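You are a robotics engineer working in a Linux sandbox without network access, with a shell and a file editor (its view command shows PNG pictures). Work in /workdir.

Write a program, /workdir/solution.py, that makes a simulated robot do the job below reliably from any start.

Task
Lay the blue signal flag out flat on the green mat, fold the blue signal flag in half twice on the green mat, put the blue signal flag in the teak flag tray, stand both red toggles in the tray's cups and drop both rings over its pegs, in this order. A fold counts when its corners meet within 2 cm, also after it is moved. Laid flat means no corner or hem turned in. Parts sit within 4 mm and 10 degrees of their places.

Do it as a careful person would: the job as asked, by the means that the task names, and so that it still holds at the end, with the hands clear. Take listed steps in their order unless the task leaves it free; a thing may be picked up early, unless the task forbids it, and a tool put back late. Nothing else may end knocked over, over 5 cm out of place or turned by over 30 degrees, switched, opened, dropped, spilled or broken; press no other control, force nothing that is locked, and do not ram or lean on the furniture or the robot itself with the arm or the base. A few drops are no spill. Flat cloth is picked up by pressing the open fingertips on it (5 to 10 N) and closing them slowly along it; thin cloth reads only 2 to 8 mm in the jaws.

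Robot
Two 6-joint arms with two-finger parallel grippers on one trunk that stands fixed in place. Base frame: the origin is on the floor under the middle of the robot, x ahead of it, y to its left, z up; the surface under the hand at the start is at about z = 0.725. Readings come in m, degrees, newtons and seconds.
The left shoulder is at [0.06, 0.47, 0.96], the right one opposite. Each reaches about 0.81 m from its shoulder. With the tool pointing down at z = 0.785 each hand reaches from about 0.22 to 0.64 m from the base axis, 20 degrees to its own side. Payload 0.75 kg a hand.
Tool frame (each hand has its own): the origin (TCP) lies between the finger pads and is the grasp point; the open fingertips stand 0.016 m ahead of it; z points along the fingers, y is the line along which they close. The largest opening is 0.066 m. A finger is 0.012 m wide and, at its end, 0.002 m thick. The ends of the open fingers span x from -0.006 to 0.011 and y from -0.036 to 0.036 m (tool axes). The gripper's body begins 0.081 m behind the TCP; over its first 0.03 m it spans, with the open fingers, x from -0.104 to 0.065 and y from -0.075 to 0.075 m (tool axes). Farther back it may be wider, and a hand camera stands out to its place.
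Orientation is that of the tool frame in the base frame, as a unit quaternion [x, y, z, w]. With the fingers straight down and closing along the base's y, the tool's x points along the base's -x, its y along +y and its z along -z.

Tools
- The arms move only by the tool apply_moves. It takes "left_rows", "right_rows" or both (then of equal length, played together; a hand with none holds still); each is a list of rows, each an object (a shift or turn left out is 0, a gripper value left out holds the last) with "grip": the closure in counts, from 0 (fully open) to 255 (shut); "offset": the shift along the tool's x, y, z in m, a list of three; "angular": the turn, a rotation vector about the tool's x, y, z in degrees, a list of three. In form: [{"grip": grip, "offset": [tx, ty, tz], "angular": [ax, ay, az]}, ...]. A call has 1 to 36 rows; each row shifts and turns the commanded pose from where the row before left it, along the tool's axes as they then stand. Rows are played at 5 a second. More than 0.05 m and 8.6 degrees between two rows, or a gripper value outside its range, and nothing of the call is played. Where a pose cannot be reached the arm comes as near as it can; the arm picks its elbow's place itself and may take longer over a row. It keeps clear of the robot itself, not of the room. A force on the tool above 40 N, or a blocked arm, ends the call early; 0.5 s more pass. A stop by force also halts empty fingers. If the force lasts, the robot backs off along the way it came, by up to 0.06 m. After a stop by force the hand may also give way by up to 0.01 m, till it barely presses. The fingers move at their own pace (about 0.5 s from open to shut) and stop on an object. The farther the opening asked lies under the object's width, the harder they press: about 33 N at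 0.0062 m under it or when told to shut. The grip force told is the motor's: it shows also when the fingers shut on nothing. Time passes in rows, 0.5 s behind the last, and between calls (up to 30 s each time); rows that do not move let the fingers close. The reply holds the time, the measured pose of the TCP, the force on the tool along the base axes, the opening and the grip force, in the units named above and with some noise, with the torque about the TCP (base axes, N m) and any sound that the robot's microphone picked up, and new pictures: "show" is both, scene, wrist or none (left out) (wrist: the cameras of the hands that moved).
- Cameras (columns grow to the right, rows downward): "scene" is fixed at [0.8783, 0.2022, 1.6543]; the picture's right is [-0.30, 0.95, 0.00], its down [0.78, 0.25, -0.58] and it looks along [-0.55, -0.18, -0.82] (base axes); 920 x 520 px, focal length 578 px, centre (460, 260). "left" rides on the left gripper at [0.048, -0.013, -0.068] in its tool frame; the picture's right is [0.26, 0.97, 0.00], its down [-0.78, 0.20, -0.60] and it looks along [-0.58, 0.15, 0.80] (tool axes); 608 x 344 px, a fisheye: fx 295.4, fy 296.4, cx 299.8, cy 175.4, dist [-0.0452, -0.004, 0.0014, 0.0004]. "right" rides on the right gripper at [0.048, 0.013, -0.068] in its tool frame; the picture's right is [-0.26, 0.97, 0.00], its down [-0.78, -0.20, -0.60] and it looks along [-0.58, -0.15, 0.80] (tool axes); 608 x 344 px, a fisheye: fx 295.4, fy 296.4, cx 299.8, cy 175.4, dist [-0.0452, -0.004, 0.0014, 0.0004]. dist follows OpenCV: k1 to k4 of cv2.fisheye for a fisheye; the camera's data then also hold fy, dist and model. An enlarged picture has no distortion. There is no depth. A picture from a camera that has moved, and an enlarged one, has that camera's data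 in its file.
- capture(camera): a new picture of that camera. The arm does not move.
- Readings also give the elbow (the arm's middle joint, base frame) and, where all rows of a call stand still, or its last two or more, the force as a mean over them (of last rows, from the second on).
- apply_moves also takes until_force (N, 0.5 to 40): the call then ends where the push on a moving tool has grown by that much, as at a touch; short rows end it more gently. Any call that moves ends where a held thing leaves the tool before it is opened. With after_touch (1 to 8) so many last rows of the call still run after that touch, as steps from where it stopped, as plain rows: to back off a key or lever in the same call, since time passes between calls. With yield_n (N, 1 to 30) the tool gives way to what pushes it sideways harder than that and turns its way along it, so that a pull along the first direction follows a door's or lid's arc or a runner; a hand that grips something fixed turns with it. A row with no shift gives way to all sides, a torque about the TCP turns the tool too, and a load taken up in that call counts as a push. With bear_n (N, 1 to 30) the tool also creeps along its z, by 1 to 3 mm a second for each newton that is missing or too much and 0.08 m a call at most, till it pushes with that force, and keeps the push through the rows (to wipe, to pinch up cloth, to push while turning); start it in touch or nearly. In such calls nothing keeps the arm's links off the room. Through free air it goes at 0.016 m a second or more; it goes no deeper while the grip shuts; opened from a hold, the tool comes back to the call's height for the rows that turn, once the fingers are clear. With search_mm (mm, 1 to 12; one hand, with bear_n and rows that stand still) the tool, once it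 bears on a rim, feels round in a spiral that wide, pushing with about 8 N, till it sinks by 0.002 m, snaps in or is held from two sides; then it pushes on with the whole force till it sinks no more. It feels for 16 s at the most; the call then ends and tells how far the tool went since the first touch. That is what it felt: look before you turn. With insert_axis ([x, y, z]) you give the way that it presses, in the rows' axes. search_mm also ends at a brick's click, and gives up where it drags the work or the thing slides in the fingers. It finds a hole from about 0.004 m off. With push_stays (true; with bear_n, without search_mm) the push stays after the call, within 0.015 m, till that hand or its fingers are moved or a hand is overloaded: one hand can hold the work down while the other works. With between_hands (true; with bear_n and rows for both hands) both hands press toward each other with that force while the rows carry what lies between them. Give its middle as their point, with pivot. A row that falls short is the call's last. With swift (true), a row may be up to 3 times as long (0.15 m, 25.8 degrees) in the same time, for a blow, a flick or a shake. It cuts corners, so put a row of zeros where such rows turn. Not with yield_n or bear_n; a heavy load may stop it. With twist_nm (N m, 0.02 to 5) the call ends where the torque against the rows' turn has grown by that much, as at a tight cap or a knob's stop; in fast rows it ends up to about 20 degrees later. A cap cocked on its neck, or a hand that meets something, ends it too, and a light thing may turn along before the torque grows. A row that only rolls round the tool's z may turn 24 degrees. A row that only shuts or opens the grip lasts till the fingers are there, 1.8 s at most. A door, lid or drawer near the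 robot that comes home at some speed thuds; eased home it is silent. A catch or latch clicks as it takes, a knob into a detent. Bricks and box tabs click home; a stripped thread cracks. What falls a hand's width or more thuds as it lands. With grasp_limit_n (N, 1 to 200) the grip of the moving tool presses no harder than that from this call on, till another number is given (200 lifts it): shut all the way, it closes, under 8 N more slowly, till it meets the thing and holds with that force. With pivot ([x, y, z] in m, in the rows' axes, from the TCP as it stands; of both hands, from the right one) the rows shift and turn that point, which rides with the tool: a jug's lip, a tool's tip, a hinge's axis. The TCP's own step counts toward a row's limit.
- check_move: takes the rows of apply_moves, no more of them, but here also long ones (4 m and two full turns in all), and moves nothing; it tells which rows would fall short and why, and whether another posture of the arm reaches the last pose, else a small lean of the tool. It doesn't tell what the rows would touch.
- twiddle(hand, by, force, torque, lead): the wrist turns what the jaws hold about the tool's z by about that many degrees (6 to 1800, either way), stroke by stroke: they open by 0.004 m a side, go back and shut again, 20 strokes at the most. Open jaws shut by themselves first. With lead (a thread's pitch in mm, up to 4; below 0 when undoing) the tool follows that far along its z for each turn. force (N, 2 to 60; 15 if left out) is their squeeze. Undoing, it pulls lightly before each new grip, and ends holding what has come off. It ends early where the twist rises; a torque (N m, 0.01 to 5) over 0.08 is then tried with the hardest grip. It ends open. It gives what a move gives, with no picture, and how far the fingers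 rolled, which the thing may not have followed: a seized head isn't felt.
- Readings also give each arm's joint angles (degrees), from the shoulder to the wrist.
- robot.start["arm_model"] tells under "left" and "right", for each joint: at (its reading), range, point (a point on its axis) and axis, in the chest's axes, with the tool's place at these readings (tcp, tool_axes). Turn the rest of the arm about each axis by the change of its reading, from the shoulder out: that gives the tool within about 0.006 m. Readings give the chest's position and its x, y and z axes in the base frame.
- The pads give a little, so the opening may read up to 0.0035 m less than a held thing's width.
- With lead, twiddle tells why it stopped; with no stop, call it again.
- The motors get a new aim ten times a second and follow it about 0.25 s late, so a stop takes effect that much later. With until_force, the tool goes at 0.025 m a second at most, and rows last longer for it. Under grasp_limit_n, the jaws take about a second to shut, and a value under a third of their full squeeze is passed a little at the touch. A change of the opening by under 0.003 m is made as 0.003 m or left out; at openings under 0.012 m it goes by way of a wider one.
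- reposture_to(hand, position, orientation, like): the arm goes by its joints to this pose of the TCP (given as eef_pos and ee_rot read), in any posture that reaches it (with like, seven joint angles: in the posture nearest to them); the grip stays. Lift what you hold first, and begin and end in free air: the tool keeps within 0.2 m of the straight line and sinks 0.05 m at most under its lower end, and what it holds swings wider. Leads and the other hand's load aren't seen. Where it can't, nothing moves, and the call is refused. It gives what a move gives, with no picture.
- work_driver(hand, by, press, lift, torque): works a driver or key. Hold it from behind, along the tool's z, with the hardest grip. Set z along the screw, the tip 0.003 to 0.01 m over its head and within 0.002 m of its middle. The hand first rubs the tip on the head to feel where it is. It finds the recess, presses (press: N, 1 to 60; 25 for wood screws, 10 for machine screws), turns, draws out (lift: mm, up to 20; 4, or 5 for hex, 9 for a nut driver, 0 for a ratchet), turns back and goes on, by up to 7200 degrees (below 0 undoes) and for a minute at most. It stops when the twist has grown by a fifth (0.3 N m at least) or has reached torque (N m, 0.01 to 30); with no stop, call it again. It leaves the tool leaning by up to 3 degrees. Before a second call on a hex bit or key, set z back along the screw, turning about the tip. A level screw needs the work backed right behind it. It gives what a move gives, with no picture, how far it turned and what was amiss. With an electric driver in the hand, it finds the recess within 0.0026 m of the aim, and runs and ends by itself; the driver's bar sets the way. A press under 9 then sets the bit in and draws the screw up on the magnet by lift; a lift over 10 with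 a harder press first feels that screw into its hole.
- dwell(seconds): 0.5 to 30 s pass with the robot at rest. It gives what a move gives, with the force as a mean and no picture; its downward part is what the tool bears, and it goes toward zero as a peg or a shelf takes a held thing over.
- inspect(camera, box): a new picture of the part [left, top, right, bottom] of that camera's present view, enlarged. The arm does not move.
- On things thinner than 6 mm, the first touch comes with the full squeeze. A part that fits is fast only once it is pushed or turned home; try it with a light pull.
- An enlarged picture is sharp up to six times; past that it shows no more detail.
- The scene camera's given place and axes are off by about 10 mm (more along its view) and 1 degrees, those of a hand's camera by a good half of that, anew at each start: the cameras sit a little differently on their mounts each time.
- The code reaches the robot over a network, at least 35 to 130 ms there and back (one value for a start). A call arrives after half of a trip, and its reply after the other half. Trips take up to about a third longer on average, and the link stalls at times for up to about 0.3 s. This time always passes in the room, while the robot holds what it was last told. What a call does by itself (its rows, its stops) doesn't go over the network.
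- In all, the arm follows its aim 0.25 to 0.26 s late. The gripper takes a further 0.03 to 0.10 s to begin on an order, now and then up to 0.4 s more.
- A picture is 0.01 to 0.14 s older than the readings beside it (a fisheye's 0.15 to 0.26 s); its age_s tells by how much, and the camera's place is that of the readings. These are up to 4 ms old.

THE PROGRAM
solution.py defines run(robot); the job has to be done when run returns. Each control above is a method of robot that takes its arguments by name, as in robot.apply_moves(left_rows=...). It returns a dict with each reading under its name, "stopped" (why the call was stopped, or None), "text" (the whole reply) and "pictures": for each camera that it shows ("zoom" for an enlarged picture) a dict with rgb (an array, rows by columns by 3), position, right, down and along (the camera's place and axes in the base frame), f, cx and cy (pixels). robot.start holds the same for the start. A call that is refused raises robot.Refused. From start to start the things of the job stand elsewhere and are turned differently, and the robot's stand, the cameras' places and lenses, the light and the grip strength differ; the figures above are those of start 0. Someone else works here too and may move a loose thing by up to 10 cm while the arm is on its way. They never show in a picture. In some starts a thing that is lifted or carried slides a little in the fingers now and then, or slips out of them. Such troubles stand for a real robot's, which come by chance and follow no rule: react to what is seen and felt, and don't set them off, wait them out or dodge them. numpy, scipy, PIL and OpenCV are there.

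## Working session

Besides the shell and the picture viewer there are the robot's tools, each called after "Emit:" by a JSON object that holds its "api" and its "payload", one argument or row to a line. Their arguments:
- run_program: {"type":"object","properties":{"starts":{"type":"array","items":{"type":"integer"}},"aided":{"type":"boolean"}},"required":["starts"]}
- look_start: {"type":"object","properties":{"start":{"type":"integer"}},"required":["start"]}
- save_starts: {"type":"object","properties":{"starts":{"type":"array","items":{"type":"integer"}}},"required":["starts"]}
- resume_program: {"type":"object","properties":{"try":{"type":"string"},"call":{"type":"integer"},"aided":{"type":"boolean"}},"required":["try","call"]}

Start 0 reads:
t: 0.0
left_eef_pos: [0.3357, 0.1138, 0.9947]
left_ee_rot: [0.001, 1.0, 0.004, -0.004]
left_ft_force: [-0.6, -0.9, 0.4]
left_wrist_torque: [0.02, 0.03, 0.01]
left_grip_width: 0.0659
left_grasp_force: 0.1
left_joint angles: [52.3, 19.0, 0.0, 76.6, 0.0, 85.0, 52.1]
left_elbow: [0.154, 0.3478, 1.2241]
right_eef_pos: [0.3274, -0.134, 1.008]
right_ee_rot: [0.0, 1.0, -0.004, -0.003]
right_ft_force: [-0.3, 0.1, 0.4]
right_wrist_torque: [0.0, 0.0, -0.01]
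right_grip_width: 0.0659
right_grasp_force: 0.1
right_joint angles: [51.5, 14.5, 0.0, 80.8, 0.0, 85.3, 51.4]
right_elbow: [0.1429, -0.3658, 1.2352]
chest position: [-0.0001, -0.0001, 0.9601]
chest axes: [[1.0, 0.0, 0.0], [0.0, 1.0, 0.0], [0.0, 0.0, 1.0]]
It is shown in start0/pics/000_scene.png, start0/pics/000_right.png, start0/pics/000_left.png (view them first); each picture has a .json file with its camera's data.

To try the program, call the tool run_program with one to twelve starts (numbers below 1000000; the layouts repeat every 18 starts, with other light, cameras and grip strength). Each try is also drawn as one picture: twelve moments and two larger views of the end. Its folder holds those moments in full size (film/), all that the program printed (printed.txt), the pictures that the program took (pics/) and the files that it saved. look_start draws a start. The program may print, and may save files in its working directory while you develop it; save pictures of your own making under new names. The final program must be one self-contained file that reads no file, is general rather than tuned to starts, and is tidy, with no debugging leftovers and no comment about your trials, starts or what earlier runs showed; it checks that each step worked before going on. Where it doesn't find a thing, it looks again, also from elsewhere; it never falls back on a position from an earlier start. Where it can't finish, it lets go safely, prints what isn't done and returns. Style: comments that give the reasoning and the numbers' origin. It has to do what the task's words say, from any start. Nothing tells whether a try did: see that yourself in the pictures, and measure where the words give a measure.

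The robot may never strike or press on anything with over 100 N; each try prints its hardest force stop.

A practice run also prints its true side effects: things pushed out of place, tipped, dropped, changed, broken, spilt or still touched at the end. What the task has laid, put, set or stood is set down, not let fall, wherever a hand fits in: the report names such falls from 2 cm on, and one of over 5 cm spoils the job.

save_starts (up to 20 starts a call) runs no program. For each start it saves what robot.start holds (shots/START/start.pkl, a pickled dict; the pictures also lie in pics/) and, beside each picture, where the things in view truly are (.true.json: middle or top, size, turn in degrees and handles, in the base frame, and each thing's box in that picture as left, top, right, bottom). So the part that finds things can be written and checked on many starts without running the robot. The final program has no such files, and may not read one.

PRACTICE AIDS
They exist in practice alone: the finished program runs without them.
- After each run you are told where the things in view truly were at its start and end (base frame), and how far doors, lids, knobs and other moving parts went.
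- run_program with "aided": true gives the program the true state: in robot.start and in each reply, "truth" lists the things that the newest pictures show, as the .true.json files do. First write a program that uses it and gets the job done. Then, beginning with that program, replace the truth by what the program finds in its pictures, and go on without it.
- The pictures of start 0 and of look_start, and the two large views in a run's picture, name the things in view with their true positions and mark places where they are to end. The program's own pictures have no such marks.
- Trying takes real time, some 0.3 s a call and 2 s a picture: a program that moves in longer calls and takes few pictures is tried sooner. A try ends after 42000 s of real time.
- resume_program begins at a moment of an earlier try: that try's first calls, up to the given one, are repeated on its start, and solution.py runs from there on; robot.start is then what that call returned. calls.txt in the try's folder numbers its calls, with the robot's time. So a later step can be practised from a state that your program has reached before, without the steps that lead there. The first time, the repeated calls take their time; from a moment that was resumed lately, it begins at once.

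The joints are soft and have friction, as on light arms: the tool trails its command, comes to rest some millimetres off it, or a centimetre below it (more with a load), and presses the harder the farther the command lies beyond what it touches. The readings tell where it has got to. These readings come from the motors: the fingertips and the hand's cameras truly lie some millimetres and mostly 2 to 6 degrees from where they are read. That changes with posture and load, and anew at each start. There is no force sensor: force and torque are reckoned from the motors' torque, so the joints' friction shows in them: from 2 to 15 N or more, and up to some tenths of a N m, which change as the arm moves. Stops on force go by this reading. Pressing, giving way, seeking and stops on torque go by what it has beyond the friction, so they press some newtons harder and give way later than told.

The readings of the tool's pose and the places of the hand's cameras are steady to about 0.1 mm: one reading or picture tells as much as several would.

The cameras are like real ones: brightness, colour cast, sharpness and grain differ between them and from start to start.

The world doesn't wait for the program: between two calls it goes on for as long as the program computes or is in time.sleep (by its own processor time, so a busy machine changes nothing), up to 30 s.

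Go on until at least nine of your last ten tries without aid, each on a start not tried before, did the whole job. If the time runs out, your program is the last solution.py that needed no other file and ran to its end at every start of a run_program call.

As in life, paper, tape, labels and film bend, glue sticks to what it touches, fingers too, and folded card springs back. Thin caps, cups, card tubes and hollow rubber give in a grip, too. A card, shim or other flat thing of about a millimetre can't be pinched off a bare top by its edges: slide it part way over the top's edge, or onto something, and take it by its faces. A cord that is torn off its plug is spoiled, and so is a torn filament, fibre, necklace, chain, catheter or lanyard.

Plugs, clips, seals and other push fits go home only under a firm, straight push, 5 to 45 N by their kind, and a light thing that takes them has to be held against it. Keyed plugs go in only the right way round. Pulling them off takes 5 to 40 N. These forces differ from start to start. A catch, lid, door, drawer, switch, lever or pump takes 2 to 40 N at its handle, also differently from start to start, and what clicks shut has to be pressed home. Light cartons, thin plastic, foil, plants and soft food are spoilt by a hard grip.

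```bash
cd /workdir; ls -laR . | head -50; for f in start0/pics/*.json; do echo $f; cat $f; echo; done; nproc; free -g; python3 -V
```

```text
.:
total 16
drwxr-xr-x  4 agent agent 4096 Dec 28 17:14 .
drwxr-xr-x 22 root  root  4096 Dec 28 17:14 ..
drwxr-xr-x  2 agent agent 4096 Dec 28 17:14 pics
drwxr-xr-x  3 agent agent 4096 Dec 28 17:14 start0

./pics:
total 8
drwxr-xr-x 2 agent agent 4096 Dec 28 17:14 .
drwxr-xr-x 4 agent agent 4096 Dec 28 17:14 ..

./start0:
total 12
drwxr-xr-x 3 agent agent 4096 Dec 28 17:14 .
drwxr-xr-x 4 agent agent 4096 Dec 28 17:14 ..
drwxr-xr-x 2 agent agent 4096 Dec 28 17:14 pics

./start0/pics:
total 1320
drwxr-xr-x 2 agent agent   4096 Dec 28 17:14 .
drwxr-xr-x 3 agent agent   4096 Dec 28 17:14 ..
-rw-r--r-- 1 agent agent    274 Jan  1  1970 000_left.json
-rw-r--r-- 1 agent agent 282856 Jan  1  1970 000_left.png
-rw-r--r-- 1 agent agent    276 Jan  1  1970 000_right.json
-rw-r--r-- 1 agent agent 295468 Jan  1  1970 000_right.png
-rw-r--r-- 1 agent agent    197 Jan  1  1970 000_scene.json
-rw-r--r-- 1 agent agent 742203 Jan  1  1970 000_scene.png
start0/pics/000_left.json
{"position": [0.2876, 0.1006, 1.0632], "right": [-0.2552, 0.9668, 0.0106], "down": [0.7804, 0.1994, 0.5927], "along": [0.5708, 0.1595, -0.8053], "f": 295.4, "cx": 299.8, "cy": 175.4, "fy": 296.4, "dist": [-0.0452, -0.004, 0.0014, 0.0004], "model": "fisheye", "age_s": 0.202}
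start0/pics/000_right.json
{"position": [0.2803, -0.1214, 1.0762], "right": [0.2544, 0.967, -0.0112], "down": [0.7808, -0.1986, 0.5925], "along": [0.5707, -0.1593, -0.8055], "f": 295.4, "cx": 299.8, "cy": 175.4, "fy": 296.4, "dist": [-0.0452, -0.004, 0.0014, 0.0004], "model": "fisheye", "age_s": 0.194}
start0/pics/000_scene.json
{"position": [0.8783, 0.2022, 1.6543], "right": [-0.304, 0.9527, 0.0], "down": [0.7786, 0.2485, -0.5762], "along": [-0.5489, -0.1752, -0.8173], "f": 577.7, "cx": 460.0, "cy": 260.0, "age_s": 0.089}
2
               total        used        free      shared  buff/cache   available
Mem:               3           0           3           0           0           3
Swap:              0           0           0
Python 3.13.15
```

View /workdir/start0/pics/000_scene.png

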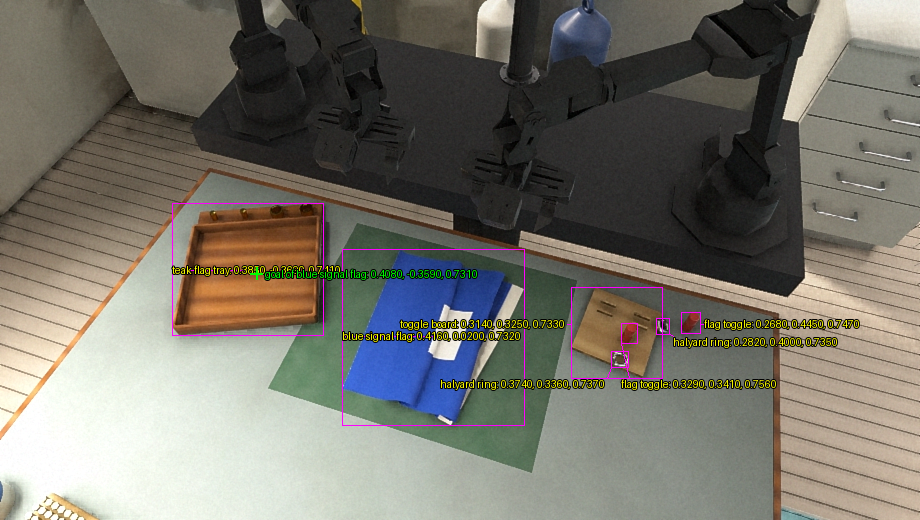

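View /workdir/start0/pics/000_left.png

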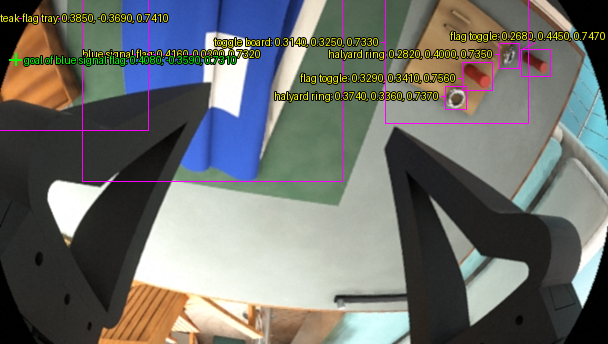

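View /workdir/start0/pics/000_right.png

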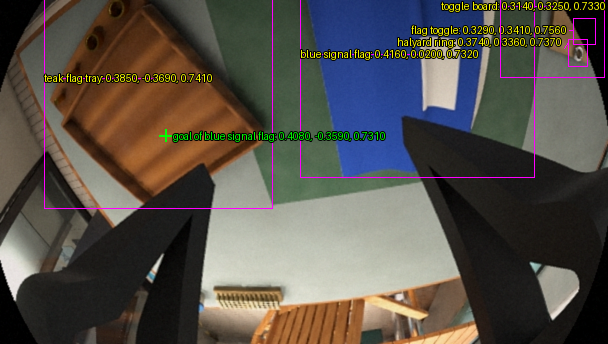

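Emit:
{"api": "save_starts", "payload": {
  "starts": [0,1,2,3,4,5,6,7,8,9,10,11,12,13,14,15,16,17]
}}

```text
shots/0: start.pkl, pics/000_scene.true.json, pics/000_right.true.json, pics/000_left.true.json
shots/1: start.pkl, pics/000_scene.true.json, pics/000_right.true.json, pics/000_left.true.json
shots/2: start.pkl, pics/000_scene.true.json, pics/000_right.true.json, pics/000_left.true.json
shots/3: start.pkl, pics/000_scene.true.json, pics/000_right.true.json, pics/000_left.true.json
shots/4: start.pkl, pics/000_scene.true.json, pics/000_right.true.json, pics/000_left.true.json
shots/5: start.pkl, pics/000_scene.true.json, pics/000_right.true.json, pics/000_left.true.json
shots/6: start.pkl, pics/000_scene.true.json, pics/000_right.true.json, pics/000_left.true.json
shots/7: start.pkl, pics/000_scene.true.json, pics/000_right.true.json, pics/000_left.true.json
shots/8: start.pkl, pics/000_scene.true.json, pics/000_right.true.json, pics/000_left.true.json
shots/9: start.pkl, pics/000_scene.true.json, pics/000_right.true.json, pics/000_left.true.json
shots/10: start.pkl, pics/000_scene.true.json, pics/000_right.true.json, pics/000_left.true.json
shots/11: start.pkl, pics/000_scene.true.json, pics/000_right.true.json, pics/000_left.true.json
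shots/12: start.pkl, pics/000_scene.true.json, pics/000_right.true.json, pics/000_left.true.json
shots/13: start.pkl, pics/000_scene.true.json, pics/000_right.true.json, pics/000_left.true.json
shots/14: start.pkl, pics/000_scene.true.json, pics/000_right.true.json, pics/000_left.true.json
shots/15: start.pkl, pics/000_scene.true.json, pics/000_right.true.json, pics/000_left.true.json
shots/16: start.pkl, pics/000_scene.true.json, pics/000_right.true.json, pics/000_left.true.json
shots/17: start.pkl, pics/000_scene.true.json, pics/000_right.true.json, pics/000_left.true.json
```

```bash
cd /workdir; ls -R shots/0; cat shots/0/pics/000_scene.true.json; echo; python3 -c "
import pickle
d=pickle.load(open('shots/0/start.pkl','rb'))
for k,v in d.items():
    if k=='pictures':
        for c,p in v.items():
            print(c,{a:(b if a!='rgb' else b.shape) for a,b in p.items()})
    else: print(k,repr(v))
"; pip list 2>/dev/null
```

```text
shots/0:
pics
start.pkl

shots/0/pics:
000_left.json
000_left.png
000_left.true.json
000_right.json
000_right.png
000_right.true.json
000_scene.json
000_scene.png
000_scene.true.json
{"time_s": 0.0, "things": [{"name": "blue signal flag", "centre": [0.416, 0.02, 0.732], "corners": [[0.566, 0.097, 0.725], [0.277, 0.141, 0.725], [0.268, -0.113, 0.736], [0.568, -0.105, 0.725]], "top_z": 0.755, "own_corners": [[0.277, 0.141, 0.725], [0.268, -0.113, 0.736], [0.568, -0.105, 0.725], [0.572, 0.09, 0.727]], "lies_open": 0.63, "box": [342, 249, 524, 425]}, {"name": "green mat", "top": [0.415, 0.005, 0.725], "size": [0.46, 0.38], "yaw": -90.0}, {"name": "teak flag tray inside", "top": [0.408, -0.359, 0.731], "size": [0.238, 0.223], "yaw": -66.0}, {"name": "teak flag tray", "centre": [0.385, -0.369, 0.741], "size": [0.25, 0.285, 0.032], "yaw": -66.0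, "tilt": 0, "foot_top_z": [0.725, 0.757], "box": [172, 203, 323, 335]}, {"name": "flag toggle", "centre": [0.268, 0.445, 0.747], "size": [0.018, 0.018, 0.045], "yaw": 27.0, "tilt": 0, "foot_top_z": [0.725, 0.77], "box": [681, 312, 700, 333]}, {"name": "halyard ring", "centre": [0.282, 0.4, 0.735], "size": [0.03, 0.03, 0.007], "yaw": -65.0, "tilt": 32, "foot_top_z": [0.721, 0.749], "box": [656, 318, 669, 334]}, {"name": "flag toggle", "centre": [0.329, 0.341, 0.756], "size": [0.018, 0.018, 0.045], "yaw": -42.0, "tilt": 0, "foot_top_z": [0.734, 0.779], "box": [621, 323, 637, 343]}, {"name": "halyard ring", "centre": [0.374, 0.336, 0.737], "size": [0.03, 0.03, 0.007], "yaw": -177.0, "tilt": 0, "foot_top_z": [0.734, 0.741], "box": [611, 351, 628, 367]}, {"name": "toggle board", "centre": [0.314, 0.325, 0.733], "size": [0.13, 0.14, 0.016], "yaw": -98.0, "tilt": 0, "foot_top_z": [0.725, 0.741], "box": [571, 287, 662, 378]}]}
stopped None
text 't: 0.0\nleft_eef_pos: [0.3357, 0.1138, 0.9947]\nleft_ee_rot: [0.001, 1.0, 0.004, -0.004]\nleft_ft_force: [-0.6, -0.9, 0.4]\nleft_wrist_torque: [0.02, 0.03, 0.01]\nleft_grip_width: 0.0659\nleft_grasp_force: 0.1\nleft_joint angles: [52.3, 19.0, 0.0, 76.6, 0.0, 85.0, 52.1]\nleft_elbow: [0.154, 0.3478, 1.2241]\nright_eef_pos: [0.3274, -0.134, 1.008]\nright_ee_rot: [0.0, 1.0, -0.004, -0.003]\nright_ft_force: [-0.3, 0.1, 0.4]\nright_wrist_torque: [0.0, 0.0, -0.01]\nright_grip_width: 0.0659\nright_grasp_force: 0.1\nright_joint angles: [51.5, 14.5, 0.0, 80.8, 0.0, 85.3, 51.4]\nright_elbow: [0.1429, -0.3658, 1.2352]\nchest position: [-0.0001, -0.0001, 0.9601]\nchest axes: [[1.0, 0.0, 0.0], [0.0, 1.0, 0.0], [0.0, 0.0, 1.0]]'
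t 0.0
left_eef_pos [0.3357, 0.1138, 0.9947]
left_ee_rot [0.001, 1.0, 0.004, -0.004]
left_ft_force [-0.6, -0.9, 0.4]
left_wrist_torque [0.02, 0.03, 0.01]
left_grip_width 0.0659
left_grasp_force 0.1
left_joint angles [52.3, 19.0, 0.0, 76.6, 0.0, 85.0, 52.1]
left_elbow [0.154, 0.3478, 1.2241]
right_eef_pos [0.3274, -0.134, 1.008]
right_ee_rot [0.0, 1.0, -0.004, -0.003]
right_ft_force [-0.3, 0.1, 0.4]
right_wrist_torque [0.0, 0.0, -0.01]
right_grip_width 0.0659
right_grasp_force 0.1
right_joint angles [51.5, 14.5, 0.0, 80.8, 0.0, 85.3, 51.4]
right_elbow [0.1429, -0.3658, 1.2352]
chest position [-0.0001, -0.0001, 0.9601]
chest axes [[1.0, 0.0, 0.0], [0.0, 1.0, 0.0], [0.0, 0.0, 1.0]]
scene {'position': array([0.8783, 0.2022, 1.6543]), 'right': array([-0.304 ,  0.9527,  0.    ]), 'down': array([ 0.7786,  0.2485, -0.5762]), 'along': array([-0.5489, -0.1752, -0.8173]), 'f': 577.7, 'cx': 460.0, 'cy': 260.0, 'age_s': 0.089, 'rgb': (520, 920, 3)}
right {'position': array([ 0.2803, -0.1214,  1.0762]), 'right': array([ 0.2544,  0.967 , -0.0112]), 'down': array([ 0.7808, -0.1986,  0.5925]), 'along': array([ 0.5707, -0.1593, -0.8055]), 'f': 295.4, 'cx': 299.8, 'cy': 175.4, 'fy': 296.4, 'dist': array([-0.0452, -0.004 ,  0.0014,  0.0004]), 'model': 'fisheye', 'age_s': 0.194, 'rgb': (344, 608, 3)}
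left {'position': array([0.2876, 0.1006, 1.0632]), 'right': array([-0.2552,  0.9668,  0.0106]), 'down': array([0.7804, 0.1994, 0.5927]), 'along': array([ 0.5708,  0.1595, -0.8053]), 'f': 295.4, 'cx': 299.8, 'cy': 175.4, 'fy': 296.4, 'dist': array([-0.0452, -0.004 ,  0.0014,  0.0004]), 'model': 'fisheye', 'age_s': 0.202, 'rgb': (344, 608, 3)}
arm_model {'left': {'at': [52.27, 19.04, 0.0, 76.6, 0.0, 85.03, 52.11], 'range': [[-175.0, 175.0], [-104.0, 70.0], [0.0, 0.0], [2.0, 178.0], [-175.0, 175.0], [-105.0, 126.0], [-175.0, 175.0]], 'point': [[0.06, 0.47, -0.0481], [0.06, 0.47, 0.0], [0.06, 0.47, 0.0], [0.1543, 0.3481, 0.2642], [0.2761, 0.1907, 0.2445], [0.337, 0.1119, 0.2347], [0.3363, 0.1129, 0.1299]], 'axis': [[0.0, 0.0, -1.0], [0.7909, 0.612, 0.0], [0.0, 0.0, 0.0], [0.7909, 0.612, 0.0], [-0.609, 0.7871, 0.0983], [0.7909, 0.6119, 0.0001], [0.0071, -0.0093, 0.9999]], 'slides': [False, False, False, False, False, False, False], 'tcp': [0.3357, 0.1138, 0.0349], 'tool_axes': [[-1.0, 0.0019, 0.0063], [0.002, 1.0, 0.0093], [-0.0063, 0.0093, -0.9999]]}, 'right': {'at': [51.47, 14.55, 0.0, 80.8, 0.0, 85.34, 51.4], 'range': [[-175.0, 175.0], [-104.0, 70.0], [0.0, 0.0], [2.0, 178.0], [-175.0, 175.0], [-105.0, 126.0], [-175.0, 175.0]], 'point': [[0.06, -0.47, -0.048], [0.06, -0.47, 0.0], [0.06, -0.47, 0.0], [0.1428, -0.366, 0.2754], [0.2669, -0.2102, 0.2568], [0.3289, -0.1323, 0.2475], [0.3281, -0.1333, 0.1428]], 'axis': [[0.0, 0.0, 1.0], [-0.7823, 0.6229, 0.0], [0.0, 0.0, 0.0], [-0.7823, 0.6229, 0.0], [0.6202, 0.7789, -0.0931], [-0.7823, 0.6229, 0.0001], [-0.0075, -0.0093, -0.9999]], 'slides': [False, False, False, False, False, False, False], 'tcp': [0.3275, -0.1342, 0.0478], 'tool_axes': [[-1.0, -0.0004, 0.0067], [-0.0005, 1.0, -0.0093], [-0.0067, -0.0093, -0.9999]]}}
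```

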